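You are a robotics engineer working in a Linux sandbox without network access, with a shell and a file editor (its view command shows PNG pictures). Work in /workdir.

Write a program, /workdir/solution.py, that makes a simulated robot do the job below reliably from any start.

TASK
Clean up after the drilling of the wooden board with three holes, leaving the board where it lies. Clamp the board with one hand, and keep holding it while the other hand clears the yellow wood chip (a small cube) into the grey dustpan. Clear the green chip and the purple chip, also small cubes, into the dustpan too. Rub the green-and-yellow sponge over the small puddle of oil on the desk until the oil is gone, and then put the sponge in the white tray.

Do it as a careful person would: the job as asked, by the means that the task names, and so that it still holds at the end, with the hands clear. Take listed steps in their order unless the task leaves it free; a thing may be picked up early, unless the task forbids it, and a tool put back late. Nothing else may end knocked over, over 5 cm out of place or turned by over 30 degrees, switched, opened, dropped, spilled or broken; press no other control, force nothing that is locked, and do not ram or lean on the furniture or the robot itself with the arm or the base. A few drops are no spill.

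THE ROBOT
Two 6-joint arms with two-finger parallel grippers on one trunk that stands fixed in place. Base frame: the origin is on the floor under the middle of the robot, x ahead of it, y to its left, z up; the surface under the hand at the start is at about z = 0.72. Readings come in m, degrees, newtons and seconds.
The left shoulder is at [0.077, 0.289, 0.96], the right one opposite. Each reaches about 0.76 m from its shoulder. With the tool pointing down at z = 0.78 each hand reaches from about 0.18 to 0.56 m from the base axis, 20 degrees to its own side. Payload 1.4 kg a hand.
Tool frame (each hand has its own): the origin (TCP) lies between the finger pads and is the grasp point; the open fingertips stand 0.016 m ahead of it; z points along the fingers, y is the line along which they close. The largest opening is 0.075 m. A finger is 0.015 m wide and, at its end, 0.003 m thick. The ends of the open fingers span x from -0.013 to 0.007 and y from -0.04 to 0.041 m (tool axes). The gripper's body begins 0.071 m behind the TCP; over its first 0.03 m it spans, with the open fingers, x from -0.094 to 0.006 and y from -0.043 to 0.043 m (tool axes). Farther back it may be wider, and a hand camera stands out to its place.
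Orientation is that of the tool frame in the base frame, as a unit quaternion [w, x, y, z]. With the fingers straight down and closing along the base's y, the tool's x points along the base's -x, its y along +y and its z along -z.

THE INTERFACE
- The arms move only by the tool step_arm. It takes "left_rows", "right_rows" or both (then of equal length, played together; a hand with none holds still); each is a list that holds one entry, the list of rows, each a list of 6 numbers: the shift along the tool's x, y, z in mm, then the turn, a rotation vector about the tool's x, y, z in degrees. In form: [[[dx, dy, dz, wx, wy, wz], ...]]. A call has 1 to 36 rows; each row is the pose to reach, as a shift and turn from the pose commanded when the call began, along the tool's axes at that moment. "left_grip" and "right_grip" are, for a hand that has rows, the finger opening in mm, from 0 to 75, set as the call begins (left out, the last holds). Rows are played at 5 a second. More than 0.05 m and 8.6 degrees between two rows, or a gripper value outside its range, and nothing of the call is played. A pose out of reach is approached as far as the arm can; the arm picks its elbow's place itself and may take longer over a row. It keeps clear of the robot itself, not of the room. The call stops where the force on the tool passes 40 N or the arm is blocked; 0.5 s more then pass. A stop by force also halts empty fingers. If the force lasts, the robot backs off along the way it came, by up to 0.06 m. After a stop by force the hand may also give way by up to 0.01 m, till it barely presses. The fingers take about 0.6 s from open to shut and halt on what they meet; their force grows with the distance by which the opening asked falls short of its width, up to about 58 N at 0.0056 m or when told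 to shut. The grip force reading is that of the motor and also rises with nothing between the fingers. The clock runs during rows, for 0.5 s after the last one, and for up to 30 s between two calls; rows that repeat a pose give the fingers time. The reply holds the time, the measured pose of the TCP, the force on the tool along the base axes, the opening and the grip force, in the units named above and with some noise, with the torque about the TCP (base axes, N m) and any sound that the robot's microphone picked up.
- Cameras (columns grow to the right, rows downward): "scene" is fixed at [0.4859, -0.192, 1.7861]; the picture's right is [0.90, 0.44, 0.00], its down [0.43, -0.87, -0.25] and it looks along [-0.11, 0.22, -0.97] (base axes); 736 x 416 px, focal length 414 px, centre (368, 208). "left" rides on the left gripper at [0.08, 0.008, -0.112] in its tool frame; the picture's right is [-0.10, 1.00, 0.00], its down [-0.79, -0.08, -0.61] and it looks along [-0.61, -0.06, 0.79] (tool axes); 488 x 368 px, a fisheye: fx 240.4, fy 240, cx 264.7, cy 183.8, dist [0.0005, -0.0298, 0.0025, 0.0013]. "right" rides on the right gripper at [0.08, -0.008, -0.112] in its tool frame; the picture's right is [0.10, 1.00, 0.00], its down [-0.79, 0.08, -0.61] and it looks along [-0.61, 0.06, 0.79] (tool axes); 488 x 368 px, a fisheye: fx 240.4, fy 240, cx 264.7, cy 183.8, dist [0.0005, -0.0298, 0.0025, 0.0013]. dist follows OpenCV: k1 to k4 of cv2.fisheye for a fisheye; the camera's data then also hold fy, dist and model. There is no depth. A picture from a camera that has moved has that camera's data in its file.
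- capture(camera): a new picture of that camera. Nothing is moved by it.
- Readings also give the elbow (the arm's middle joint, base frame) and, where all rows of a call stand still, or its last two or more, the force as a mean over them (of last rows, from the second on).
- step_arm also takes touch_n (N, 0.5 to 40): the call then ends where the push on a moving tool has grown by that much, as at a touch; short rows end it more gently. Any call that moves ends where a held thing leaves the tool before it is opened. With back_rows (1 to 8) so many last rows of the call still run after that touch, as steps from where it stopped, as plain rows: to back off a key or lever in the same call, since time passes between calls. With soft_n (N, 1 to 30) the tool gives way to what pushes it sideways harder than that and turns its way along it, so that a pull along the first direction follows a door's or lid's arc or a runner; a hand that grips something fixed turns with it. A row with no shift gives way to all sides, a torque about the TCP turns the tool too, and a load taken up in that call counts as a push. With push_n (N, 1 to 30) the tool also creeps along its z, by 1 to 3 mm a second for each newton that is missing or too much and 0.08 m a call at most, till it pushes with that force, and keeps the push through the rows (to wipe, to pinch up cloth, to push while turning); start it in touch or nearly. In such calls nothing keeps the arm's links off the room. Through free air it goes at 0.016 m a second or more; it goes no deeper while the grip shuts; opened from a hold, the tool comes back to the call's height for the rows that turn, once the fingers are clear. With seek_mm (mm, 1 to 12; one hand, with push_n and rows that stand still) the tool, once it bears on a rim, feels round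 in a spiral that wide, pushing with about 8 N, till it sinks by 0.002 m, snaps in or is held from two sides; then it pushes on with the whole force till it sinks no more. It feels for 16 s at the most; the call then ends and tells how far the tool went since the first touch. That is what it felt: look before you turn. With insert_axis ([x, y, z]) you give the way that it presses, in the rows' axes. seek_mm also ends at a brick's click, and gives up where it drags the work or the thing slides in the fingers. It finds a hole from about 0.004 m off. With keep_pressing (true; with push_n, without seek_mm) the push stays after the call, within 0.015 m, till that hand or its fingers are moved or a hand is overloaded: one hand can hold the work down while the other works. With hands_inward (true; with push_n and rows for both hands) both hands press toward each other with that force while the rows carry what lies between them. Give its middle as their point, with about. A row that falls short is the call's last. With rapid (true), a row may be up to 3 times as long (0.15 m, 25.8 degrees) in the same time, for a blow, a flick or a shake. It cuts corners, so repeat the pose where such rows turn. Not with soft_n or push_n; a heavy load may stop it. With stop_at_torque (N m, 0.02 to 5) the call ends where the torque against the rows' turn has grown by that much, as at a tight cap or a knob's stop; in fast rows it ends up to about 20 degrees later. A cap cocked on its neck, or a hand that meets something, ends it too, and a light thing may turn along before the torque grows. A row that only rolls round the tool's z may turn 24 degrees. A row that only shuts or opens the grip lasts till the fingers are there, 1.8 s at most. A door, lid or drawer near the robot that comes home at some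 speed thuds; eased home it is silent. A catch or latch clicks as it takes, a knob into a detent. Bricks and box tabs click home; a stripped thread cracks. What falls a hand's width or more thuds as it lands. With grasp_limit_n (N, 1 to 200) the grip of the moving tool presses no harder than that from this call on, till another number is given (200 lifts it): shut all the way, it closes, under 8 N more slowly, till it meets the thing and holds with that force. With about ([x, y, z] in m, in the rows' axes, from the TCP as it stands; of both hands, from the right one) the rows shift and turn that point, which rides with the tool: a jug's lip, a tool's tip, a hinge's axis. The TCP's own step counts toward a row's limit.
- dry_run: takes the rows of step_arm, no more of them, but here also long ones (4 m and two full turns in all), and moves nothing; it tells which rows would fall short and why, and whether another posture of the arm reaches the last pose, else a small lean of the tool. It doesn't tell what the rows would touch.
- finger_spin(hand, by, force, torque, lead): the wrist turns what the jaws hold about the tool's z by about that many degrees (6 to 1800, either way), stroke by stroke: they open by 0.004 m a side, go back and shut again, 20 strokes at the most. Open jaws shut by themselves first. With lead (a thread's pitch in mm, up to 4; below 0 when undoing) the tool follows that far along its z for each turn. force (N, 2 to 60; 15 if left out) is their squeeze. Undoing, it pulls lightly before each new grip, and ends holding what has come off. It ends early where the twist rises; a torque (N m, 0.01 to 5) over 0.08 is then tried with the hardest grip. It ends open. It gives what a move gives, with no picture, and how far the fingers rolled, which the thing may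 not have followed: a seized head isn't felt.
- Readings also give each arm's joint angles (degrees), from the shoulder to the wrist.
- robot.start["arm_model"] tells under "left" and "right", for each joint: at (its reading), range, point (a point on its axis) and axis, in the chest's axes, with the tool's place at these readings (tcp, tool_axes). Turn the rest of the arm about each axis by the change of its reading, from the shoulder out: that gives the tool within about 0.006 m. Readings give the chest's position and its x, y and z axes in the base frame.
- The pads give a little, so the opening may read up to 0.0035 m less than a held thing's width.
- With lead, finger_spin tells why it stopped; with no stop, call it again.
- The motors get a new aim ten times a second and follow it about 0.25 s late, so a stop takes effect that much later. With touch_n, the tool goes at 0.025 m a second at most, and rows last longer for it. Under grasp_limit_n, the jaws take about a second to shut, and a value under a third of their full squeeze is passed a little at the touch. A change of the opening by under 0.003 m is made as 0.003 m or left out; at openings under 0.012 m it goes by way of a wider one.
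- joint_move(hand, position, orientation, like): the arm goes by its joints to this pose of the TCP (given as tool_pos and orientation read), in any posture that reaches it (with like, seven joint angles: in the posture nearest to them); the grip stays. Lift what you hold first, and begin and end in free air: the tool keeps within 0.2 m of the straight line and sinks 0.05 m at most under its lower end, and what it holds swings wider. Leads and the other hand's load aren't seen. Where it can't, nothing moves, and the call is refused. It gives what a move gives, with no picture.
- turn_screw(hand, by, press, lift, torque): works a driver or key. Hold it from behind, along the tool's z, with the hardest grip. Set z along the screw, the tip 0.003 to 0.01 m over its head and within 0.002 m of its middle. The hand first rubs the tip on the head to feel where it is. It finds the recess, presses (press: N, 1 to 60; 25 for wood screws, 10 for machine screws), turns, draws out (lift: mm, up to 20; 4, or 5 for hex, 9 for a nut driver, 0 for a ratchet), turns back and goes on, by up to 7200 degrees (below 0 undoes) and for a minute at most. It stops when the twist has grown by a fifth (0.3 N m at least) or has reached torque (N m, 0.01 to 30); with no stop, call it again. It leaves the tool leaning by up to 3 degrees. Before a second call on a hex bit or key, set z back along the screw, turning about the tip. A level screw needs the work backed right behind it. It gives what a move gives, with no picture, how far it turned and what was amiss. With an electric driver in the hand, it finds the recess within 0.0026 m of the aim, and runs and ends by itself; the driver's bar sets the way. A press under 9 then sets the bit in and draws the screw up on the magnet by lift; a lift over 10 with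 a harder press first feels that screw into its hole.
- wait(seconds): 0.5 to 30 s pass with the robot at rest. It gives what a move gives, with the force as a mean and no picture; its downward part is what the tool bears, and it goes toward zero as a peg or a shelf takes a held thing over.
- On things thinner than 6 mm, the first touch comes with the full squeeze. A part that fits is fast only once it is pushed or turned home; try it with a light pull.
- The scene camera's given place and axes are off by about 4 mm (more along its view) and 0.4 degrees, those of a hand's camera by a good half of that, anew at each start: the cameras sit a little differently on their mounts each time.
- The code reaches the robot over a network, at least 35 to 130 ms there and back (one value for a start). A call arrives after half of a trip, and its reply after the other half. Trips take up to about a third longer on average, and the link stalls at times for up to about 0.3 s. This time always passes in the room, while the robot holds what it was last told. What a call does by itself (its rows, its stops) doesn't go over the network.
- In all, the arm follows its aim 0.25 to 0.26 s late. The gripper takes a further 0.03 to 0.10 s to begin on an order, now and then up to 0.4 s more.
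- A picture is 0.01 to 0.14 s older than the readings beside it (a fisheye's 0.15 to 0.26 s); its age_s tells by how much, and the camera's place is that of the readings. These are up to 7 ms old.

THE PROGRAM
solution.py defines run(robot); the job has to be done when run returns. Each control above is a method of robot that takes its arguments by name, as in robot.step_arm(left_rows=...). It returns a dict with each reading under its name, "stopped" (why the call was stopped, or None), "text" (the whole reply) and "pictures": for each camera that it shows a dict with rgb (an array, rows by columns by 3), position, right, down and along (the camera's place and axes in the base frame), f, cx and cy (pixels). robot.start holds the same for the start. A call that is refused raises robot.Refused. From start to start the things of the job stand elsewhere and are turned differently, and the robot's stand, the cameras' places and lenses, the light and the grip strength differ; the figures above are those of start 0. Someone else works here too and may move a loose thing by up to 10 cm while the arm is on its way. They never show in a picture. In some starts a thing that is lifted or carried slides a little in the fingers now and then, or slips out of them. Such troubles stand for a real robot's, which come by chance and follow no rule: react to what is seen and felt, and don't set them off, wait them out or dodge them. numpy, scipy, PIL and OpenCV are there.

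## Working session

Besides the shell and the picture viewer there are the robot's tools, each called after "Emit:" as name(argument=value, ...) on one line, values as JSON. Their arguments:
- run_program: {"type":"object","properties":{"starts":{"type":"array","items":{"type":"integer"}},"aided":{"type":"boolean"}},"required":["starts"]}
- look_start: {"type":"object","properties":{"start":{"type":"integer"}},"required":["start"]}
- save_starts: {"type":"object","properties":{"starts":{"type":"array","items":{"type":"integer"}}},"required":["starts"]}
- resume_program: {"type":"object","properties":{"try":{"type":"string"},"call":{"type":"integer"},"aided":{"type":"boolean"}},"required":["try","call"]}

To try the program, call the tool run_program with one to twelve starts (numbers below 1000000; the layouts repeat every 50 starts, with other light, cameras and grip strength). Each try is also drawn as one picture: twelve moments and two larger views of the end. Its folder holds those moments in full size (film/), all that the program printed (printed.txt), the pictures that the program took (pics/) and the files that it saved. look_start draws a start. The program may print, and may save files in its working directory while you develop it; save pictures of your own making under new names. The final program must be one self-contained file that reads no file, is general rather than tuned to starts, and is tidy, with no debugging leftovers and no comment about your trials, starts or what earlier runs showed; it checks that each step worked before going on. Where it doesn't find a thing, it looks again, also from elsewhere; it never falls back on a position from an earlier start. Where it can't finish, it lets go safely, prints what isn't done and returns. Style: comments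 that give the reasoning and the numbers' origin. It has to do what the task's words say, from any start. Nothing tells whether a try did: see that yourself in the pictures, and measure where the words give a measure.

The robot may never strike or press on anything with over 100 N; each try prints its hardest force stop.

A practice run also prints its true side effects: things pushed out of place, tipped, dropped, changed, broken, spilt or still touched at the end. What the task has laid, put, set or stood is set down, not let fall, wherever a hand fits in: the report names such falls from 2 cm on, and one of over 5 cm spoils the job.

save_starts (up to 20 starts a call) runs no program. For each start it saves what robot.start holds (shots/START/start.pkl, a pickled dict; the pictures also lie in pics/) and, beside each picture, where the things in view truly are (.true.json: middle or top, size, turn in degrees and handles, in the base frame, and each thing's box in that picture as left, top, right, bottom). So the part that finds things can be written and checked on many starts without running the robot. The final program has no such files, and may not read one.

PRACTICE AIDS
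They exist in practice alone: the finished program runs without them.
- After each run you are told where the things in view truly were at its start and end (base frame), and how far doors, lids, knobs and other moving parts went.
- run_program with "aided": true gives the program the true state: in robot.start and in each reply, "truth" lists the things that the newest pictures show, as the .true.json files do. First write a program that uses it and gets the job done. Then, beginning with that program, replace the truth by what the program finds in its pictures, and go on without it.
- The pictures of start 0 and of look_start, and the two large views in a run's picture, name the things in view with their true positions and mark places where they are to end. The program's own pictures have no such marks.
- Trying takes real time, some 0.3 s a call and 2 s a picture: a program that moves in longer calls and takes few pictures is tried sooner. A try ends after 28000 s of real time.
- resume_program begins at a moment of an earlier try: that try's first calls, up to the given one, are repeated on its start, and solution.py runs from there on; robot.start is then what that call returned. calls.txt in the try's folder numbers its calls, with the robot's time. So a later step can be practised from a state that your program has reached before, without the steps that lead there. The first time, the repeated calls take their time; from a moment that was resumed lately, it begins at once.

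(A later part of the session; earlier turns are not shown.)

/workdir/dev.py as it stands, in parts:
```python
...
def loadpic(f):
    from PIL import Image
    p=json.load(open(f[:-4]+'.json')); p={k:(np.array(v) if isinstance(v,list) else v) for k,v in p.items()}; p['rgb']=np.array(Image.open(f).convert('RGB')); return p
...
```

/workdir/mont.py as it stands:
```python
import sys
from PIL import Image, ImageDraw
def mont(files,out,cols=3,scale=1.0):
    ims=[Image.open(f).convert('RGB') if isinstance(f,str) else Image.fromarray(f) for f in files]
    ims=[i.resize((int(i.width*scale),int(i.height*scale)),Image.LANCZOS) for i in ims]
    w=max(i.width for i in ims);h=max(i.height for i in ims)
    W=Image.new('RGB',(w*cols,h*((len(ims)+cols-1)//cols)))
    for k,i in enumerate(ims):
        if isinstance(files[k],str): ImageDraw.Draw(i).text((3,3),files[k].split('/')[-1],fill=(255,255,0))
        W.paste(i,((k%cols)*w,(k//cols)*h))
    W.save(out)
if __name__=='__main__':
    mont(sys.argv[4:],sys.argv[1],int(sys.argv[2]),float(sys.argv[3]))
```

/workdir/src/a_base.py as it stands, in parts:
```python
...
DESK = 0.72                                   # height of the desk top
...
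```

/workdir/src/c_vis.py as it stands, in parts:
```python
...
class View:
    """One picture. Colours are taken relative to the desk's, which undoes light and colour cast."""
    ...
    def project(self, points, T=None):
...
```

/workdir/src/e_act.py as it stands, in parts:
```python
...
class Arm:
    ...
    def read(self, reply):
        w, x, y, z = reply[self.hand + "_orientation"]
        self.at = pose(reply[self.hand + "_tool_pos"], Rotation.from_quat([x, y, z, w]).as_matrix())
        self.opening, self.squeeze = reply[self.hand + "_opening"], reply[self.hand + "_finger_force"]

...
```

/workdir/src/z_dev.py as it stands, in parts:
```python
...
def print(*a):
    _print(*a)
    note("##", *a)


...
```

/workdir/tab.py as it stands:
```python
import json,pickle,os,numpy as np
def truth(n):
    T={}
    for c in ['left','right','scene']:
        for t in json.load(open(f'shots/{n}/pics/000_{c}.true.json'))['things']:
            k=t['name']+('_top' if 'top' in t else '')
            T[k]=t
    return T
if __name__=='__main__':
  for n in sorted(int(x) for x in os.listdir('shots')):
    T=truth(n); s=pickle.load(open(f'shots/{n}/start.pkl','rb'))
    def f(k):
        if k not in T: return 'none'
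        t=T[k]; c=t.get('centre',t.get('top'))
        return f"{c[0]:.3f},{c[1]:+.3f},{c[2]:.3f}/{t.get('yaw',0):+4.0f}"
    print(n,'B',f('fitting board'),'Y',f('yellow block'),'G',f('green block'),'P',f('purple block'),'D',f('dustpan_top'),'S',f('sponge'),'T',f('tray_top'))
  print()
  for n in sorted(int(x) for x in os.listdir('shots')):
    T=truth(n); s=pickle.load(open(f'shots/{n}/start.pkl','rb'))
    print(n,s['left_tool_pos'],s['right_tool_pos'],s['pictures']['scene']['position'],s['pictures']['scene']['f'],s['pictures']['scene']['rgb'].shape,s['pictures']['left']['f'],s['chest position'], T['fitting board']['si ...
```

```bash
cd /workdir && cat src/z_dev.py; ls runs/033_start445 runs/033_start445/pics | head -60; for s in 445 450 454; do echo == $s; tail -n 60 runs/033_start$s/log.txt | cut -c1-220 | awk '!seen[$0]++' | tail -30; done
```

```text
# ---- DEV ONLY: logging wrappers
import time as _time
_LOG = open("log.txt", "w", buffering=1)
_print = print


def note(*a):
    _print(*a, file=_LOG)


def print(*a):
    _print(*a)
    note("##", *a)


def _pl(p):
    return "(%.3f %.3f %.3f %.0f)" % (*p[:3], np.degrees(p[3]))


def _desc(T):
    R = T[:3, :3]; y = R[:, 1]; h = np.degrees(np.arctan2(-y[0], y[1])); M = turn(2, -np.radians(h)) @ R
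    return "%s h%+.0f l%.0f c%.0f" % (T[:3, 3].round(3), h, np.degrees(np.arctan2(M[0, 2], -M[2, 2])), np.degrees(np.arcsin(y[2])))


class _Robot:
    def __init__(self, robot):
        self.r, self.start, self.Refused, self.n, self.last = robot, robot.start, robot.Refused, 0, robot.start

    def __getattr__(self, name):
        def call(**k):
            self.n += 1
            out = getattr(self.r, name)(**k)
            if name != "capture":
                self.last = out
            else:
                note(f"  [{self.n}] capture {k['camera']}")
            return out
        return call


def _wrap(cls, name, after=None, before=None):
    f = getattr(cls, name)

    def g(self, *a, **k):
        if before:
            before(self, *a, **k)
        t = _time.process_time()
        out = f(self, *a, **k)
        self._dt = _time.process_time() - t
        if after:
            after(self, out, *a, **k)
        return out
    setattr(cls, name, g)


def _line(arm, n, e, out, o=()):
    r, h = arm.robot.last, arm.hand
    note(f"  [{arm.robot.n}] {r['clock']:.1f} {h[0]} n{n} at {np.round(arm.at[:3, 3], 3)} {e} "
         f"F {np.round(r[h + '_wrist_force'], 0)} o {arm.opening * 1000:.1f} g {arm.squeeze} {[k for k in o if k != 'insert_axis'] or ''} {(out or '')[:60]}")
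    if "out of reach" in r["text"] or out and "left the tool" not in out:
        note("TEXT", " | ".join(l for l in r["text"].split("\n") if "reach" in l or "stop" in l or h + "_joint" in l or "sound" in l)[:400])
    for l in r["text"].split("\n"):
        if "sound" in l or "heard" in l:
            note("SOUND", l)


def _play(arm, out, poses, opening, gain):
    _line(arm, len(poses), f"e {((arm.at - poses[-1])[:3, 3] * 1000).round(1)} {apart(arm.at, poses[-1])[1]:.1f}", out)


def _step(arm, out, rows, opening=None, **o):
    if o:
        _line(arm, len(rows), "", out, o)


def _find(view, out, name, things, expected=None, least=0):
    if view.tool is not None:
        if out is None:
            note("sight", name, "NONE", getattr(view, "_share", None))
        elif expected is not None:
            d = out[0] - expected; per = SYMMETRY[name]
            note("sight", name, (d[:3] * 1000).round(1), "%.1f" % ((np.degrees(d[3]) + per / 2) % per - per / 2), "dz %.1f" % ((out[1] @ inv(view.T) @ view.tool - view.tool)[2, 3] * 1000),
                 "tilt", np.degrees(rotvec(out[1][:3, :3] @ view.T[:3, :3].T)).round(1)[:2], "share %.2f" % view._share)


_wrap(Arm, "play", _play)
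_wrap(Arm, "step", _step)
_wrap(Arm, "bear_down", lambda arm, out, f: _line(arm, 0, "BEAR lead %s" % np.degrees(arm.lead).round(1), None))
_wrap(Job, "draw_near", lambda j, out, arm, name, st: out and note("DRAWN", name))
_wrap(View, "fit", lambda v, out, *a: setattr(v, "_share", out[0]))
_wrap(View, "find", _find)
_wrap(Job, "survey", lambda j, out: note("survey", " ".join(k[:3] + _pl(v) for k, v in j.things.items()), "unseen", set(THINGS) - set(out), "oil", j.puddle, "clutter", len(j.clutter)))
_wrap(Job, "plan", lambda j, out, arm, name, *a: note("plan", arm.hand, name, "%.1f" % out[0], "%.1fs" % j._dt, out[1] and ("pick %.1f %s" % (out[1].cost, _desc(out[1].T))),
      out[2] and "partner %.1f %s gap %.0f" % (out[2].cost, _desc(out[2].T), 1000 * gaps(out[1].balls[None], out[2].balls[None])[0, 0])))
_route = route


def route(*a):
    t = _time.process_time()
    out = _route(*a)
    if len(a) == 7 and (out is None or _time.process_time() - t > 1):
        note("route", a[0], a[6], out and len(out), "%.1fs" % (_time.process_time() - t))
    return out


_wrap(Job, "approach", lambda j, out, arm, name, st: note("arrived", name))
_wrap(Job, "put", None, lambda j, arm, spots: note("put", arm.hand, arm.load))
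_wrap(Job, "oil_left", lambda j, out, *a: note("oil", len(out), "open %.2f" % sample(j.scene.bare(j.things).astype(np.float32), j.scene.project(np.c_[j.puddle + 0.04 * turn(2, YAWS)[:, :2, 0], 0 * YAWS + DESK])).mean(), len(out) and ((out.min(0) - j.puddle).round(3), (out.max(0) - j.puddle).round(3))))


def run(robot):
    Job(_Robot(robot)).run()
runs/033_start445:
calls.txt
film
film.png
log.txt
pics
printed.txt
solution.py

runs/033_start445/pics:
000_left.json
000_left.png
000_right.json
000_right.png
000_scene.json
000_scene.png
004_scene.json
004_scene.png
007_right.json
007_right.png
012_right.json
012_right.png
019_left.json
019_left.png
023_left.json
023_left.png
039_scene.json
039_scene.png
043_left.json
043_left.png
046_left.json
046_left.png
056_left.json
056_left.png
065_left.json
065_left.png
068_scene.json
068_scene.png
076_left.json
076_left.png
079_left.json
079_left.png
087_left.json
087_left.png
096_left.json
096_left.png
099_scene.json
099_scene.png
103_left.json
103_left.png
106_left.json
106_left.png
113_left.json
113_left.png
121_left.json
121_left.png
124_scene.json
124_scene.png
126_right.json
126_right.png
== 445
## Setback: no hand has a way to take the sponge to the tray
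  [163] capture scene
survey boa(0.550 -0.156 0.720 144) pan(0.483 0.188 0.720 0) tra(0.312 -0.286 0.720 71) yel(0.475 0.196 0.725 -25) gre(0.502 0.151 0.725 -90) pur(0.484 0.258 0.725 -74) spo(0.426 -0.207 0.720 104) unseen set() oil [ 0.351
plan right sponge inf 0.0s None None
plan left sponge inf 0.0s None None
  [165] capture scene
survey boa(0.550 -0.156 0.720 144) pan(0.483 0.188 0.720 0) tra(0.312 -0.286 0.720 71) yel(0.475 0.196 0.725 -26) gre(0.502 0.151 0.725 -89) pur(0.484 0.259 0.725 -74) spo(0.426 -0.207 0.720 104) unseen set() oil [ 0.351
  [167] capture scene
survey boa(0.550 -0.156 0.720 145) pan(0.483 0.188 0.720 0) tra(0.312 -0.286 0.720 71) yel(0.475 0.196 0.725 -28) gre(0.503 0.151 0.725 -90) pur(0.484 0.258 0.725 -74) spo(0.426 -0.207 0.720 103) unseen set() oil [ 0.351
  [169] capture scene
survey boa(0.550 -0.156 0.720 145) pan(0.483 0.188 0.720 0) tra(0.312 -0.286 0.720 71) yel(0.475 0.196 0.725 -28) gre(0.502 0.151 0.725 -90) pur(0.484 0.258 0.725 -75) spo(0.426 -0.207 0.720 104) unseen set() oil [ 0.351
  [171] capture scene
survey boa(0.550 -0.156 0.720 144) pan(0.483 0.188 0.720 0) tra(0.312 -0.286 0.720 71) yel(0.475 0.196 0.725 -28) gre(0.502 0.151 0.725 -90) pur(0.484 0.258 0.725 -74) spo(0.426 -0.207 0.720 104) unseen set() oil [ 0.351
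  [173] capture scene
survey boa(0.550 -0.156 0.720 145) pan(0.483 0.188 0.720 0) tra(0.312 -0.286 0.720 71) yel(0.475 0.197 0.725 -28) gre(0.502 0.151 0.725 -90) pur(0.484 0.258 0.725 -75) spo(0.426 -0.207 0.720 103) unseen set() oil [ 0.351
  [175] capture scene
survey boa(0.550 -0.156 0.720 144) pan(0.483 0.188 0.720 0) tra(0.312 -0.286 0.720 71) yel(0.475 0.196 0.725 -27) gre(0.502 0.151 0.725 -91) pur(0.484 0.258 0.725 -75) spo(0.426 -0.207 0.720 103) unseen set() oil [ 0.351
  [177] capture scene
survey boa(0.550 -0.156 0.720 144) pan(0.483 0.188 0.720 0) tra(0.312 -0.286 0.720 71) yel(0.475 0.196 0.725 -28) gre(0.502 0.151 0.725 -89) pur(0.484 0.259 0.725 -74) spo(0.426 -0.207 0.720 104) unseen set() oil [ 0.351
  [179] capture scene
survey boa(0.550 -0.156 0.720 145) pan(0.483 0.188 0.720 0) tra(0.312 -0.286 0.720 71) yel(0.475 0.196 0.725 -28) gre(0.503 0.151 0.725 -90) pur(0.484 0.259 0.725 -74) spo(0.426 -0.207 0.720 104) unseen set() oil [ 0.351
  [181] capture scene
survey boa(0.550 -0.156 0.720 144) pan(0.483 0.188 0.720 0) tra(0.312 -0.286 0.720 71) yel(0.475 0.196 0.725 -27) gre(0.503 0.151 0.725 -90) pur(0.484 0.258 0.725 -74) spo(0.426 -0.207 0.720 104) unseen set() oil [ 0.351
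  [183] capture scene
survey boa(0.550 -0.156 0.720 145) pan(0.483 0.188 0.720 0) tra(0.312 -0.286 0.720 71) yel(0.475 0.196 0.725 -29) gre(0.502 0.151 0.725 -90) pur(0.484 0.258 0.725 -75) spo(0.426 -0.207 0.720 103) unseen set() oil [ 0.351
## Not done: the oil isn't wiped up; the sponge isn't in the tray.
== 450
## Setback: no hand has a way to take the sponge to the tray
  [138] capture scene
survey boa(0.548 -0.109 0.720 114) pan(0.488 0.271 0.720 352) tra(0.343 -0.275 0.720 75) spo(0.523 -0.277 0.720 61) yel(0.488 0.270 0.725 -38) gre(0.482 0.212 0.725 46) pur(0.503 0.332 0.725 88) unseen set() oil [0.51158
plan right sponge inf 0.1s None None
plan left sponge inf 0.0s None None
  [140] capture scene
survey boa(0.548 -0.109 0.720 114) pan(0.488 0.271 0.720 352) tra(0.343 -0.275 0.720 75) spo(0.523 -0.277 0.720 61) yel(0.488 0.270 0.725 -31) gre(0.482 0.212 0.725 46) pur(0.503 0.332 0.725 88) unseen set() oil [0.51158
  [142] capture scene
survey boa(0.548 -0.109 0.720 114) pan(0.488 0.271 0.720 352) tra(0.343 -0.275 0.720 75) spo(0.522 -0.277 0.720 61) yel(0.487 0.270 0.725 -22) gre(0.482 0.212 0.725 46) pur(0.503 0.333 0.725 88) unseen set() oil [0.51158
  [144] capture scene
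survey boa(0.548 -0.109 0.720 114) pan(0.488 0.271 0.720 352) tra(0.343 -0.275 0.720 75) spo(0.523 -0.277 0.720 61) yel(0.488 0.270 0.725 -28) gre(0.482 0.212 0.725 45) pur(0.503 0.333 0.725 88) unseen set() oil [0.51158
  [146] capture scene
survey boa(0.548 -0.109 0.720 114) pan(0.488 0.271 0.720 352) tra(0.343 -0.275 0.720 75) spo(0.522 -0.277 0.720 61) yel(0.488 0.270 0.725 -35) gre(0.482 0.212 0.725 46) pur(0.503 0.332 0.725 87) unseen set() oil [0.51158
  [148] capture scene
survey boa(0.548 -0.109 0.720 114) pan(0.488 0.271 0.720 352) tra(0.343 -0.275 0.720 75) spo(0.523 -0.277 0.720 61) yel(0.488 0.269 0.725 -31) gre(0.482 0.212 0.725 45) pur(0.503 0.332 0.725 88) unseen set() oil [0.51158
  [150] capture scene
survey boa(0.548 -0.109 0.720 114) pan(0.488 0.271 0.720 352) tra(0.343 -0.275 0.720 75) spo(0.523 -0.277 0.720 61) yel(0.487 0.270 0.725 -23) gre(0.482 0.212 0.725 46) pur(0.503 0.332 0.725 88) unseen set() oil [0.51158
  [152] capture scene
survey boa(0.548 -0.109 0.720 114) pan(0.488 0.271 0.720 352) tra(0.343 -0.275 0.720 75) spo(0.522 -0.277 0.720 61) yel(0.487 0.270 0.725 -24) gre(0.482 0.212 0.725 46) pur(0.503 0.332 0.725 87) unseen set() oil [0.51158
  [154] capture scene
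survey boa(0.548 -0.109 0.720 114) pan(0.488 0.271 0.720 352) tra(0.343 -0.275 0.720 75) spo(0.523 -0.277 0.720 61) yel(0.488 0.270 0.725 -34) gre(0.482 0.212 0.725 46) pur(0.503 0.332 0.725 88) unseen set() oil [0.51158
  [156] capture scene
survey boa(0.548 -0.109 0.720 114) pan(0.488 0.271 0.720 352) tra(0.343 -0.275 0.720 75) spo(0.523 -0.277 0.720 61) yel(0.488 0.270 0.725 -28) gre(0.482 0.212 0.725 45) pur(0.503 0.333 0.725 89) unseen set() oil [0.51158
  [158] capture scene
survey boa(0.548 -0.109 0.720 114) pan(0.488 0.271 0.720 352) tra(0.343 -0.275 0.720 75) spo(0.523 -0.277 0.720 61) yel(0.487 0.269 0.725 -20) gre(0.482 0.212 0.725 45) pur(0.503 0.332 0.725 88) unseen set() oil [0.51158
## Not done: the oil isn't wiped up; the sponge isn't in the tray.
== 454
## Setback: no hand has a way to take the sponge to the tray
  [173] capture scene
survey boa(0.480 0.057 0.720 279) pan(0.546 0.322 0.720 179) tra(0.284 -0.215 0.720 84) yel(0.546 0.324 0.725 3) gre(0.549 0.385 0.725 91) pur(0.550 0.263 0.725 -45) spo(0.573 0.355 0.725 134) unseen {'sponge', 'green'} 
plan right sponge inf 0.0s None None
plan left sponge inf 0.0s None None
  [175] capture scene
survey boa(0.480 0.057 0.720 279) pan(0.546 0.322 0.720 180) tra(0.284 -0.215 0.720 84) yel(0.546 0.324 0.725 -0) gre(0.549 0.385 0.725 91) pur(0.550 0.263 0.725 -44) spo(0.573 0.355 0.725 134) unseen {'sponge', 'green'}
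  [177] capture scene
survey boa(0.480 0.057 0.720 279) pan(0.546 0.322 0.720 179) tra(0.284 -0.215 0.720 84) yel(0.546 0.324 0.725 2) gre(0.549 0.385 0.725 91) pur(0.550 0.263 0.725 -45) spo(0.573 0.355 0.725 134) unseen {'sponge', 'green'} 
  [179] capture scene
survey boa(0.480 0.057 0.720 279) pan(0.546 0.322 0.720 179) tra(0.284 -0.215 0.720 84) yel(0.546 0.324 0.725 3) gre(0.549 0.385 0.725 91) pur(0.550 0.264 0.725 -45) spo(0.573 0.355 0.725 134) unseen {'sponge', 'green'} 
  [181] capture scene
survey boa(0.480 0.057 0.720 279) pan(0.546 0.322 0.720 179) tra(0.284 -0.215 0.720 84) yel(0.546 0.324 0.725 2) gre(0.549 0.385 0.725 91) pur(0.550 0.263 0.725 -44) spo(0.573 0.355 0.725 134) unseen {'sponge', 'green'} 
  [183] capture scene
survey boa(0.480 0.057 0.720 279) pan(0.546 0.322 0.720 179) tra(0.284 -0.215 0.720 84) yel(0.547 0.324 0.725 -0) gre(0.549 0.385 0.725 91) pur(0.550 0.263 0.725 -46) spo(0.573 0.355 0.725 134) unseen {'sponge', 'green'}
  [185] capture scene
survey boa(0.480 0.057 0.720 279) pan(0.546 0.322 0.720 179) tra(0.284 -0.215 0.720 84) yel(0.546 0.324 0.725 2) gre(0.549 0.385 0.725 91) pur(0.550 0.263 0.725 -43) spo(0.573 0.355 0.725 134) unseen {'sponge', 'green'} 
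  [187] capture scene
survey boa(0.480 0.057 0.720 279) pan(0.546 0.322 0.720 179) tra(0.284 -0.215 0.720 84) yel(0.546 0.324 0.725 3) gre(0.549 0.385 0.725 91) pur(0.550 0.263 0.725 -44) spo(0.573 0.355 0.725 134) unseen {'sponge', 'green'} 
  [189] capture scene
  [191] capture scene
survey boa(0.480 0.057 0.720 279) pan(0.546 0.322 0.720 179) tra(0.284 -0.215 0.720 84) yel(0.546 0.324 0.725 3) gre(0.549 0.385 0.725 91) pur(0.550 0.264 0.725 -44) spo(0.573 0.355 0.725 134) unseen {'sponge', 'green'} 
  [193] capture scene
survey boa(0.480 0.057 0.720 279) pan(0.546 0.322 0.720 179) tra(0.284 -0.215 0.720 84) yel(0.546 0.324 0.725 4) gre(0.549 0.385 0.725 91) pur(0.550 0.263 0.725 -45) spo(0.573 0.355 0.725 134) unseen {'sponge', 'green'} 
## Not done: the oil isn't wiped up; the sponge isn't in the tray.
```

```bash
cd /workdir && for s in 445 450 454; do echo == $s; grep -n -E "TROUBLE|Setback|plan|sight spo|survey|DRAWN|put |oil" runs/033_start$s/log.txt | awk '/spon/||/TROUBLE/||/Setback/' | cut -c1-200 | head -14; ls runs/033_start$s/pics/*scene.png | tail -1; done; python mont.py v/m.png 2 1.0 $(ls runs/033_start445/pics/*scene.png | tail -1) $(ls runs/033_start450/pics/*scene.png | tail -1) $(ls runs/033_start454/pics/*scene.png | tail -1)
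```

```text
== 445
1:## TROUBLE plan [np.str_('tray'), np.str_('sponge')] [np.str_('sponge'), np.str_('yellow')]
34:## TROUBLE slip yellow [0.553 0.091 0.842]
36:## Setback: the left hand has lost the yellow
39:survey boa(0.546 -0.153 0.720 144) pan(0.478 0.193 0.720 -0) tra(0.310 -0.283 0.720 71) spo(0.460 -0.336 0.720 69) gre(0.304 0.014 0.720 -4) pur(0.624 0.019 0.720 14) yel(0.587 0.115 0.720 4) unsee
68:survey boa(0.550 -0.149 0.720 144) pan(0.484 0.195 0.720 0) tra(0.313 -0.279 0.720 71) spo(0.464 -0.332 0.720 69) gre(0.307 0.017 0.720 -4) pur(0.628 0.023 0.720 14) yel(0.475 0.203 0.725 -27) unse
125:## TROUBLE moved sponge [-0.022  0.026  0.     0.289]
126:plan right sponge 1.2 0.1s pick 0.1 [ 0.44  -0.297  0.749] h-94 l5 c0 partner 0.0 [0.271 0.47  0.982] h+20 l-0 c-0 gap 523
129:sight sponge [ 23.6 -21.5   0. ] -10.0 dz -2.9 tilt [-0.5  0.5] share 0.69
133:sight sponge [-0.4 -3.4  0. ] -0.5 dz -0.6 tilt [-0.8 -0.1] share 0.66
139:## TROUBLE slip sponge [ 0.437 -0.204  0.828]
141:## Setback: the right hand has lost the sponge
145:plan right sponge inf 0.0s None None
146:plan left sponge inf 0.0s None None
147:## Setback: no hand has a way to take the sponge to the tray
runs/033_start445/pics/212_scene.png
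== 450
1:## TROUBLE plan [np.str_('sponge'), np.str_('pan')] [np.str_('sponge'), np.str_('purple')]
6:## TROUBLE moved pan [0.063 0.018 0.    0.005]
22:## Setback: the left hand doesn't see the yellow
96:## TROUBLE slip purple [0.596 0.222 0.82 ]
98:## Setback: the left hand has lost the purple
130:## TROUBLE moved sponge [-0.036 -0.03   0.    -0.259]
131:plan right sponge inf 0.1s None None
132:plan left sponge inf 0.0s None None
133:## Setback: no hand has a way to take the sponge to the tray
136:plan right sponge inf 0.1s None None
137:plan left sponge inf 0.0s None None
138:## Setback: no hand has a way to take the sponge to the tray
141:plan right sponge inf 0.1s None None
142:plan left sponge inf 0.0s None None
runs/033_start450/pics/182_scene.png
== 454
1:## TROUBLE plan [np.str_('board'), np.str_('sponge')] [np.str_('green'), np.str_('sponge')]
6:## TROUBLE moved board [-0.046  0.006  0.     0.061]
11:## Setback: the board has been moved
72:## TROUBLE slip green [0.44  0.162 0.856]
74:## Setback: the left hand has lost the green
132:## TROUBLE moved sponge [-0.074  0.02   0.    -0.284]
133:plan right sponge 1.2 0.1s pick 0.1 [ 0.471 -0.111  0.749] h-1 l5 c0 partner 0.0 [0.269 0.469 0.982] h+20 l-0 c-0 gap 461
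136:sight sponge [ 63.7 -22.7   0. ] 13.3 dz -1.6 tilt [0.3 0.2] share 1.00
137:## Setback: the sponge has been moved
141:plan right sponge 1.2 0.1s pick 0.0 [ 0.552 -0.136  0.747] h+14 l20 c0 partner 0.0 [0.269 0.469 0.982] h+20 l-0 c-0 gap 481
144:sight sponge [-18.    1.8   0. ] -1.7 dz -3.9 tilt [-0.  -0.9] share 1.00
149:sight sponge [-1.1  0.1  0. ] 0.1 dz 0.6 tilt [-0.1  0.3] share 1.00
163:## TROUBLE slip sponge [0.381 0.071 0.824]
165:## Setback: the right hand has lost the sponge
runs/033_start454/pics/219_scene.png
```

View /workdir/v/m.png

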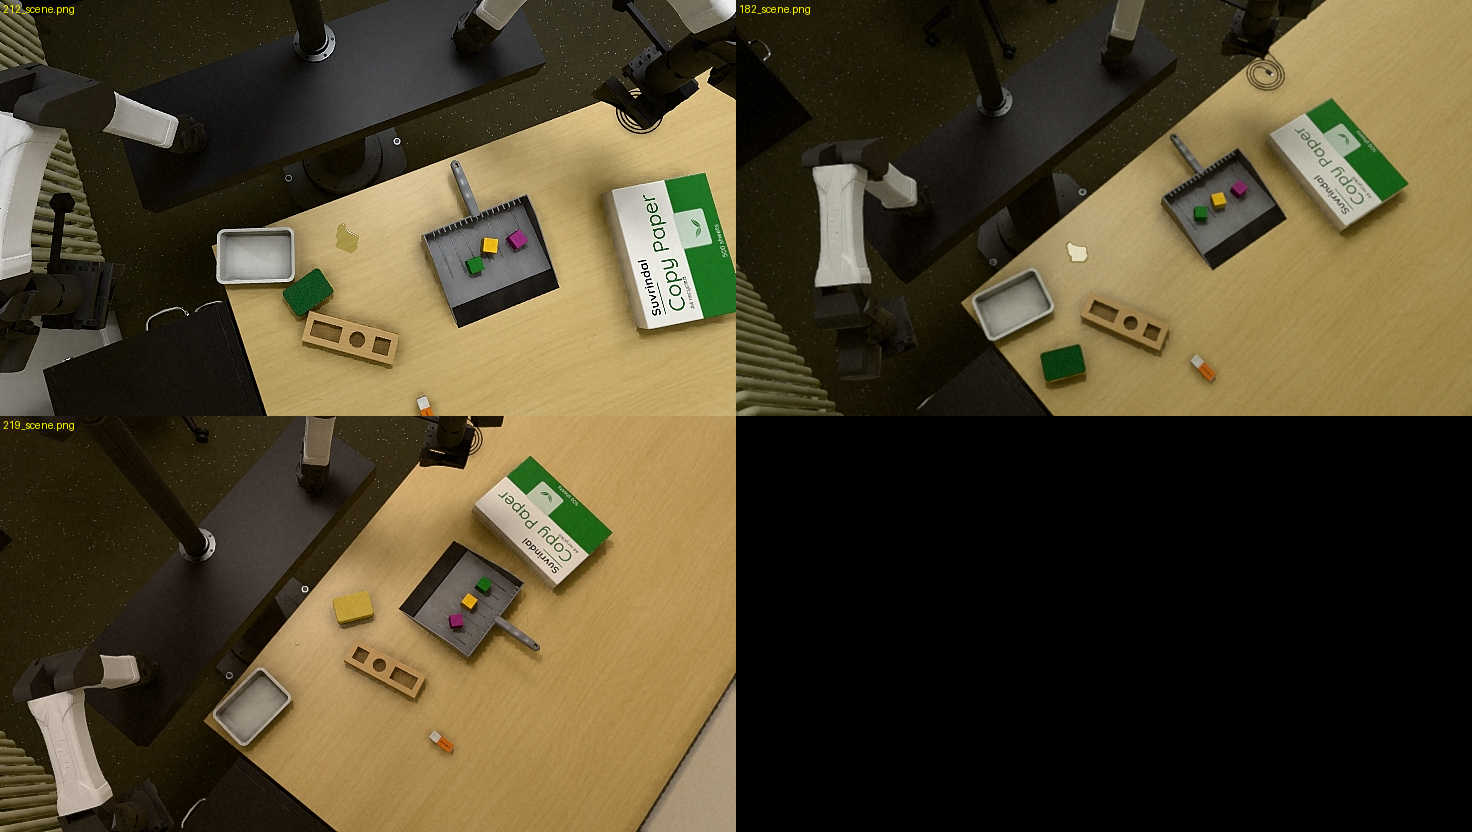

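```bash
cd /workdir && grep -n "survey" runs/033_start450/log.txt | head -8 | sed 's/.*unseen/unseen/' ; ls runs/033_start450/pics/*scene.png | head -5; cat dev.py | head -60; cat oilcheck.py
```

```text
unseen set() oil None clutter 3
unseen {'board'} oil [0.5204058  0.46336645] clutter 5
unseen {'board'} oil [0.51187565 0.4663609 ] clutter 5
unseen set() oil [0.51268169 0.47307658] clutter 3
unseen set() oil [0.51703682 0.4689268 ] clutter 3
unseen set() oil [0.51158834 0.4666814 ] clutter 3
unseen set() oil [0.51158834 0.4666814 ] clutter 3
unseen set() oil [0.51158834 0.4666814 ] clutter 3
runs/033_start450/pics/000_scene.png
runs/033_start450/pics/004_scene.png
runs/033_start450/pics/022_scene.png
runs/033_start450/pics/048_scene.png
runs/033_start450/pics/080_scene.png
import pickle,glob,json,time
from tab import truth
from mont import mont
np.set_printoptions(precision=3,suppress=True,linewidth=170)
def true_things(n):
    T=truth(n%50);o={}
    for k,t in (('yellow','yellow block'),('green','green block'),('purple','purple block'),('board','fitting board')):
        o[k]=np.array(T[t]['centre'][:2]+[T[t]['foot_top_z'][0],np.radians(T[t]['yaw'])])
    for k,t in (('tray','tray_top'),('pan','dustpan_top')): o[k]=np.array(T[t]['top'][:2]+[DESK,np.radians(T[t]['yaw'])])
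    c=np.array(T['sponge']['corners'])[:,:2];e=max((c[1]-c[0]+c[2]-c[3],c[2]-c[1]+c[3]-c[0]),key=np.linalg.norm)
    o['sponge']=np.array(T['sponge']['centre'][:2]+[DESK,np.arctan2(e[1],e[0])])
    return o
def draw(view,T,things,s=1):
    im=cv2.resize(view.rgb,None,fx=s,fy=s,interpolation=cv2.INTER_CUBIC)
    for n,p in things.items():
        E,_=outline(n,p,T[:3,3])
        for a,b in E:
            P=a+np.linspace(0,1,max(2,int(np.linalg.norm(b-a)/0.005)))[:,None]*(b-a)
            for u in view.project(apply(placed(p),P),T): cv2.circle(im,tuple(int(round(v)) for v in (u+0.5)*s-0.5),0 if s<2 else 1,(255,0,0),-1)
    return im
def loadpic(f):
    from PIL import Image
    p=json.load(open(f[:-4]+'.json')); p={k:(np.array(v) if isinstance(v,list) else v) for k,v in p.items()}; p['rgb']=np.array(Image.open(f).convert('RGB')); return p
def read_pose(r,hand):
    w,x,y,z=r[hand+'_orientation']; return pose(r[hand+'_tool_pos'],Rotation.from_quat([x,y,z,w]).as_matrix())
"""oilcheck.py run_number : first and last scene picture round the puddle, and the last hand view"""
import sys,glob
for f in ('a_base','b_arm','c_vis','d_plan'): exec(open(f'src/{f}.py').read())
exec(open('dev.py').read())
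ims=[]
for d in sorted(sum([glob.glob(f'runs/{r}*') for r in sys.argv[1:]],[])):
    n=int(d.split('start')[1]);fs=sorted(glob.glob(d+'/pics/*scene.png'))
    v=View(loadpic(fs[1]));th=true_things(n);o=v.oil(th)
    if not o: v=View(loadpic(fs[0]));o=v.oil(th)
    c=(o[0].min(0)+o[0].max(0))/2;u,w=v.project([*c,DESK]).astype(int)
    for f in (fs[1],fs[-1]):
        im=np.ascontiguousarray(cv2.resize(loadpic(f)['rgb'][max(w-28,0):w+28,max(u-32,0):u+32],(160,140),interpolation=cv2.INTER_CUBIC))
        cv2.putText(im,str(n),(2,12),0,0.45,(255,0,0));ims.append(im)
mont(ims,'v/oil.png',8,1)
```

View /workdir/runs/033_start450/pics/004_scene.png

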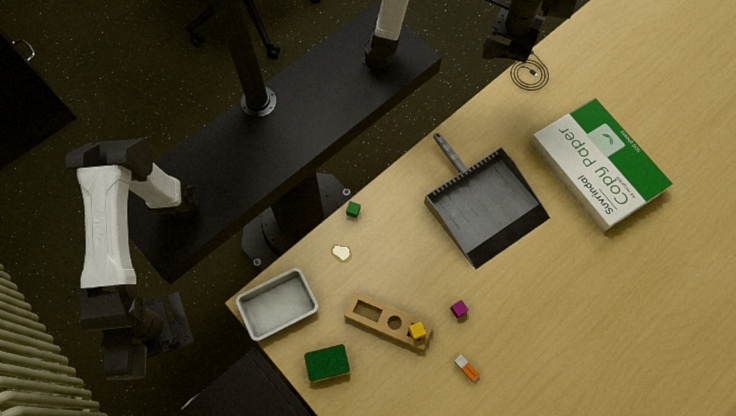

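```bash
cd /workdir && ls shots | wc -l; ls shots | sort -n | tr '\n' ' '; ls runs | wc -l; cat tab.py | head -30; cat mont.py; python - <<'E'
import json,glob
f=glob.glob('shots/0/**/*scene*.true.json',recursive=True);print(f)
d=json.load(open(f[0]))
print([ (x.get('name') if isinstance(x,dict) else x) for x in (d if isinstance(d,list) else d.keys())])
E
```

```text
50
0 1 2 3 4 5 6 7 8 9 10 11 12 13 14 15 16 17 18 19 20 21 22 23 24 25 26 27 28 29 30 31 32 33 34 35 36 37 38 39 40 41 42 43 44 45 46 47 48 49 129
import json,pickle,os,numpy as np
def truth(n):
    T={}
    for c in ['left','right','scene']:
        for t in json.load(open(f'shots/{n}/pics/000_{c}.true.json'))['things']:
            k=t['name']+('_top' if 'top' in t else '')
            T[k]=t
    return T
if __name__=='__main__':
  for n in sorted(int(x) for x in os.listdir('shots')):
    T=truth(n); s=pickle.load(open(f'shots/{n}/start.pkl','rb'))
    def f(k):
        if k not in T: return 'none'
        t=T[k]; c=t.get('centre',t.get('top'))
        return f"{c[0]:.3f},{c[1]:+.3f},{c[2]:.3f}/{t.get('yaw',0):+4.0f}"
    print(n,'B',f('fitting board'),'Y',f('yellow block'),'G',f('green block'),'P',f('purple block'),'D',f('dustpan_top'),'S',f('sponge'),'T',f('tray_top'))
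  print()
  for n in sorted(int(x) for x in os.listdir('shots')):
    T=truth(n); s=pickle.load(open(f'shots/{n}/start.pkl','rb'))
    print(n,s['left_tool_pos'],s['right_tool_pos'],s['pictures']['scene']['position'],s['pictures']['scene']['f'],s['pictures']['scene']['rgb'].shape,s['pictures']['left']['f'],s['chest position'], T['fitting board']['size'],T['yellow block']['size'][0], set(T)-set(truth(0)))
import sys
from PIL import Image, ImageDraw
def mont(files,out,cols=3,scale=1.0):
    ims=[Image.open(f).convert('RGB') if isinstance(f,str) else Image.fromarray(f) for f in files]
    ims=[i.resize((int(i.width*scale),int(i.height*scale)),Image.LANCZOS) for i in ims]
    w=max(i.width for i in ims);h=max(i.height for i in ims)
    W=Image.new('RGB',(w*cols,h*((len(ims)+cols-1)//cols)))
    for k,i in enumerate(ims):
        if isinstance(files[k],str): ImageDraw.Draw(i).text((3,3),files[k].split('/')[-1],fill=(255,255,0))
        W.paste(i,((k%cols)*w,(k//cols)*h))
    W.save(out)
if __name__=='__main__':
    mont(sys.argv[4:],sys.argv[1],int(sys.argv[2]),float(sys.argv[3]))
['shots/0/pics/000_scene.true.json']
['time_s', 'things']
```

```bash
cd /workdir && cat > t60.py <<'E'
import sys
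for f in ('a_base','b_arm','c_vis','d_plan'): exec(open(f'src/{f}.py').read())
exec(open('dev.py').read())
ims=[]
for f,c in (('runs/033_start450/pics/004_scene.png',(342,253)),('runs/033_start450/pics/022_scene.png',(342,253)),('runs/033_start450/pics/022_scene.png',None)):
    v=View(loadpic(f))
    if c is None: c=v.project([0.52,0.463,DESK]).astype(int)
    u,w=c
    cr=lambda a:cv2.resize(a[w-24:w+24,u-32:u+32],(384,288),interpolation=cv2.INTER_NEAREST)
    g=lambda a,s:np.dstack([np.clip(128+a*s,0,255).astype(np.uint8)]*3)
    ims+=[cr(v.rgb),cr(g(v.tint,300)),cr(g(v.light,300)),cr(g(v.blue,300))]
mont(ims,'v/m.png',4,1)
v=View(loadpic('runs/033_start450/pics/004_scene.png'))
np.set_printoptions(precision=2,linewidth=200)
print(v.tint[253,326:358]);print(v.light[253,326:358]);print(v.blue[253,326:358])
E
python t60.py
```

```text
[0.12 0.14 0.14 0.12 0.08 0.01 0.   0.08 0.15 0.18 0.2  0.21 0.21 0.21 0.21 0.2  0.2  0.2  0.2  0.2  0.2  0.2  0.18 0.12 0.04 0.03 0.07 0.11 0.12 0.11 0.1  0.1 ]
[0.14 0.14 0.14 0.13 0.1  0.03 0.03 0.18 0.34 0.43 0.46 0.46 0.47 0.47 0.47 0.47 0.48 0.48 0.47 0.47 0.47 0.48 0.43 0.25 0.08 0.08 0.14 0.17 0.18 0.17 0.17 0.17]
[0.17 0.18 0.18 0.16 0.12 0.06 0.07 0.18 0.27 0.31 0.33 0.34 0.35 0.35 0.35 0.34 0.34 0.34 0.34 0.34 0.34 0.34 0.3  0.22 0.11 0.08 0.13 0.16 0.17 0.17 0.16 0.16]
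```

View /workdir/v/m.png

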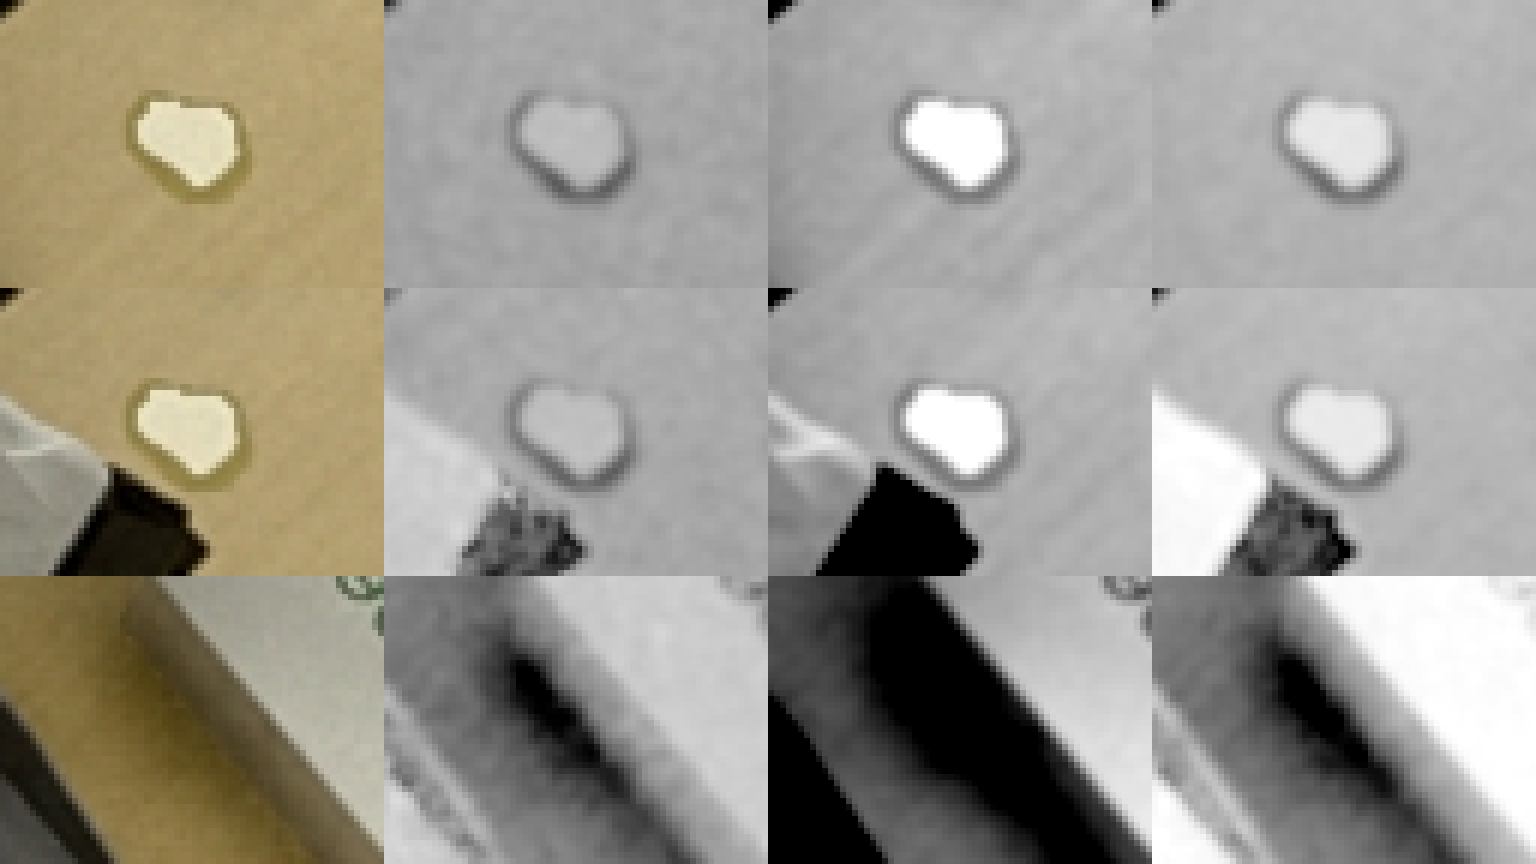

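Emit:
save_starts(starts=[1000,1001,1002,1003,1004,1005,1006,1007,1008,1009,1010,1011,1012,1013,1014,1015,1016,1017,1018,1019])

```text
shots/1000: start.pkl, pics/000_scene.true.json, pics/000_right.true.json, pics/000_left.true.json
shots/1001: start.pkl, pics/000_scene.true.json, pics/000_right.true.json, pics/000_left.true.json
shots/1002: start.pkl, pics/000_scene.true.json, pics/000_right.true.json, pics/000_left.true.json
shots/1003: start.pkl, pics/000_scene.true.json, pics/000_right.true.json, pics/000_left.true.json
shots/1004: start.pkl, pics/000_scene.true.json, pics/000_right.true.json, pics/000_left.true.json
shots/1005: start.pkl, pics/000_scene.true.json, pics/000_right.true.json, pics/000_left.true.json
shots/1006: start.pkl, pics/000_scene.true.json, pics/000_right.true.json, pics/000_left.true.json
shots/1007: start.pkl, pics/000_scene.true.json, pics/000_right.true.json, pics/000_left.true.json
shots/1008: start.pkl, pics/000_scene.true.json, pics/000_right.true.json, pics/000_left.true.json
shots/1009: start.pkl, pics/000_scene.true.json, pics/000_right.true.json, pics/000_left.true.json
shots/1010: start.pkl, pics/000_scene.true.json, pics/000_right.true.json, pics/000_left.true.json
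shots/1011: start.pkl, pics/000_scene.true.json, pics/000_right.true.json, pics/000_left.true.json
shots/1012: start.pkl, pics/000_scene.true.json, pics/000_right.true.json, pics/000_left.true.json
shots/1013: start.pkl, pics/000_scene.true.json, pics/000_right.true.json, pics/000_left.true.json
shots/1014: start.pkl, pics/000_scene.true.json, pics/000_right.true.json, pics/000_left.true.json
shots/1015: start.pkl, pics/000_scene.true.json, pics/000_right.true.json, pics/000_left.true.json
shots/1016: start.pkl, pics/000_scene.true.json, pics/000_right.true.json, pics/000_left.true.json
shots/1017: start.pkl, pics/000_scene.true.json, pics/000_right.true.json, pics/000_left.true.json
shots/1018: start.pkl, pics/000_scene.true.json, pics/000_right.true.json, pics/000_left.true.json
shots/1019: start.pkl, pics/000_scene.true.json, pics/000_right.true.json, pics/000_left.true.json
```

Emit:
save_starts(starts=[1020,1021,1022,1023,1024,1025,1026,1027,1028,1029,1030,1031,1032,1033,1034,1035,1036,1037,1038,1039])

```text
shots/1020: start.pkl, pics/000_scene.true.json, pics/000_right.true.json, pics/000_left.true.json
shots/1021: start.pkl, pics/000_scene.true.json, pics/000_right.true.json, pics/000_left.true.json
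shots/1022: start.pkl, pics/000_scene.true.json, pics/000_right.true.json, pics/000_left.true.json
shots/1023: start.pkl, pics/000_scene.true.json, pics/000_right.true.json, pics/000_left.true.json
shots/1024: start.pkl, pics/000_scene.true.json, pics/000_right.true.json, pics/000_left.true.json
shots/1025: start.pkl, pics/000_scene.true.json, pics/000_right.true.json, pics/000_left.true.json
shots/1026: start.pkl, pics/000_scene.true.json, pics/000_right.true.json, pics/000_left.true.json
shots/1027: start.pkl, pics/000_scene.true.json, pics/000_right.true.json, pics/000_left.true.json
shots/1028: start.pkl, pics/000_scene.true.json, pics/000_right.true.json, pics/000_left.true.json
shots/1029: start.pkl, pics/000_scene.true.json, pics/000_right.true.json, pics/000_left.true.json
shots/1030: start.pkl, pics/000_scene.true.json, pics/000_right.true.json, pics/000_left.true.json
shots/1031: start.pkl, pics/000_scene.true.json, pics/000_right.true.json, pics/000_left.true.json
shots/1032: start.pkl, pics/000_scene.true.json, pics/000_right.true.json, pics/000_left.true.json
shots/1033: start.pkl, pics/000_scene.true.json, pics/000_right.true.json, pics/000_left.true.json
shots/1034: start.pkl, pics/000_scene.true.json, pics/000_right.true.json, pics/000_left.true.json
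shots/1035: start.pkl, pics/000_scene.true.json, pics/000_right.true.json, pics/000_left.true.json
shots/1036: start.pkl, pics/000_scene.true.json, pics/000_right.true.json, pics/000_left.true.json
shots/1037: start.pkl, pics/000_scene.true.json, pics/000_right.true.json, pics/000_left.true.json
shots/1038: start.pkl, pics/000_scene.true.json, pics/000_right.true.json, pics/000_left.true.json
shots/1039: start.pkl, pics/000_scene.true.json, pics/000_right.true.json, pics/000_left.true.json
```

Emit:
save_starts(starts=[1040,1041,1042,1043,1044,1045,1046,1047,1048,1049,1050,1051,1052,1053,1054,1055,1056,1057,1058,1059])

```text
shots/1040: start.pkl, pics/000_scene.true.json, pics/000_right.true.json, pics/000_left.true.json
shots/1041: start.pkl, pics/000_scene.true.json, pics/000_right.true.json, pics/000_left.true.json
shots/1042: start.pkl, pics/000_scene.true.json, pics/000_right.true.json, pics/000_left.true.json
shots/1043: start.pkl, pics/000_scene.true.json, pics/000_right.true.json, pics/000_left.true.json
shots/1044: start.pkl, pics/000_scene.true.json, pics/000_right.true.json, pics/000_left.true.json
shots/1045: start.pkl, pics/000_scene.true.json, pics/000_right.true.json, pics/000_left.true.json
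shots/1046: start.pkl, pics/000_scene.true.json, pics/000_right.true.json, pics/000_left.true.json
shots/1047: start.pkl, pics/000_scene.true.json, pics/000_right.true.json, pics/000_left.true.json
shots/1048: start.pkl, pics/000_scene.true.json, pics/000_right.true.json, pics/000_left.true.json
shots/1049: start.pkl, pics/000_scene.true.json, pics/000_right.true.json, pics/000_left.true.json
shots/1050: start.pkl, pics/000_scene.true.json, pics/000_right.true.json, pics/000_left.true.json
shots/1051: start.pkl, pics/000_scene.true.json, pics/000_right.true.json, pics/000_left.true.json
shots/1052: start.pkl, pics/000_scene.true.json, pics/000_right.true.json, pics/000_left.true.json
shots/1053: start.pkl, pics/000_scene.true.json, pics/000_right.true.json, pics/000_left.true.json
shots/1054: start.pkl, pics/000_scene.true.json, pics/000_right.true.json, pics/000_left.true.json
shots/1055: start.pkl, pics/000_scene.true.json, pics/000_right.true.json, pics/000_left.true.json
shots/1056: start.pkl, pics/000_scene.true.json, pics/000_right.true.json, pics/000_left.true.json
shots/1057: start.pkl, pics/000_scene.true.json, pics/000_right.true.json, pics/000_left.true.json
shots/1058: start.pkl, pics/000_scene.true.json, pics/000_right.true.json, pics/000_left.true.json
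shots/1059: start.pkl, pics/000_scene.true.json, pics/000_right.true.json, pics/000_left.true.json
```

Emit:
save_starts(starts=[1060,1061,1062,1063,1064,1065,1066,1067,1068,1069,1070,1071,1072,1073,1074,1075,1076,1077,1078,1079])

```text
shots/1060: start.pkl, pics/000_scene.true.json, pics/000_right.true.json, pics/000_left.true.json
shots/1061: start.pkl, pics/000_scene.true.json, pics/000_right.true.json, pics/000_left.true.json
shots/1062: start.pkl, pics/000_scene.true.json, pics/000_right.true.json, pics/000_left.true.json
shots/1063: start.pkl, pics/000_scene.true.json, pics/000_right.true.json, pics/000_left.true.json
shots/1064: start.pkl, pics/000_scene.true.json, pics/000_right.true.json, pics/000_left.true.json
shots/1065: start.pkl, pics/000_scene.true.json, pics/000_right.true.json, pics/000_left.true.json
shots/1066: start.pkl, pics/000_scene.true.json, pics/000_right.true.json, pics/000_left.true.json
shots/1067: start.pkl, pics/000_scene.true.json, pics/000_right.true.json, pics/000_left.true.json
shots/1068: start.pkl, pics/000_scene.true.json, pics/000_right.true.json, pics/000_left.true.json
shots/1069: start.pkl, pics/000_scene.true.json, pics/000_right.true.json, pics/000_left.true.json
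shots/1070: start.pkl, pics/000_scene.true.json, pics/000_right.true.json, pics/000_left.true.json
shots/1071: start.pkl, pics/000_scene.true.json, pics/000_right.true.json, pics/000_left.true.json
shots/1072: start.pkl, pics/000_scene.true.json, pics/000_right.true.json, pics/000_left.true.json
shots/1073: start.pkl, pics/000_scene.true.json, pics/000_right.true.json, pics/000_left.true.json
shots/1074: start.pkl, pics/000_scene.true.json, pics/000_right.true.json, pics/000_left.true.json
shots/1075: start.pkl, pics/000_scene.true.json, pics/000_right.true.json, pics/000_left.true.json
shots/1076: start.pkl, pics/000_scene.true.json, pics/000_right.true.json, pics/000_left.true.json
shots/1077: start.pkl, pics/000_scene.true.json, pics/000_right.true.json, pics/000_left.true.json
shots/1078: start.pkl, pics/000_scene.true.json, pics/000_right.true.json, pics/000_left.true.json
shots/1079: start.pkl, pics/000_scene.true.json, pics/000_right.true.json, pics/000_left.true.json
```

Emit:
save_starts(starts=[1080,1081,1082,1083,1084,1085,1086,1087,1088,1089,1090,1091,1092,1093,1094,1095,1096,1097,1098,1099])

```text
shots/1080: start.pkl, pics/000_scene.true.json, pics/000_right.true.json, pics/000_left.true.json
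shots/1081: start.pkl, pics/000_scene.true.json, pics/000_right.true.json, pics/000_left.true.json
shots/1082: start.pkl, pics/000_scene.true.json, pics/000_right.true.json, pics/000_left.true.json
shots/1083: start.pkl, pics/000_scene.true.json, pics/000_right.true.json, pics/000_left.true.json
shots/1084: start.pkl, pics/000_scene.true.json, pics/000_right.true.json, pics/000_left.true.json
shots/1085: start.pkl, pics/000_scene.true.json, pics/000_right.true.json, pics/000_left.true.json
shots/1086: start.pkl, pics/000_scene.true.json, pics/000_right.true.json, pics/000_left.true.json
shots/1087: start.pkl, pics/000_scene.true.json, pics/000_right.true.json, pics/000_left.true.json
shots/1088: start.pkl, pics/000_scene.true.json, pics/000_right.true.json, pics/000_left.true.json
shots/1089: start.pkl, pics/000_scene.true.json, pics/000_right.true.json, pics/000_left.true.json
shots/1090: start.pkl, pics/000_scene.true.json, pics/000_right.true.json, pics/000_left.true.json
shots/1091: start.pkl, pics/000_scene.true.json, pics/000_right.true.json, pics/000_left.true.json
shots/1092: start.pkl, pics/000_scene.true.json, pics/000_right.true.json, pics/000_left.true.json
shots/1093: start.pkl, pics/000_scene.true.json, pics/000_right.true.json, pics/000_left.true.json
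shots/1094: start.pkl, pics/000_scene.true.json, pics/000_right.true.json, pics/000_left.true.json
shots/1095: start.pkl, pics/000_scene.true.json, pics/000_right.true.json, pics/000_left.true.json
shots/1096: start.pkl, pics/000_scene.true.json, pics/000_right.true.json, pics/000_left.true.json
shots/1097: start.pkl, pics/000_scene.true.json, pics/000_right.true.json, pics/000_left.true.json
shots/1098: start.pkl, pics/000_scene.true.json, pics/000_right.true.json, pics/000_left.true.json
shots/1099: start.pkl, pics/000_scene.true.json, pics/000_right.true.json, pics/000_left.true.json
```

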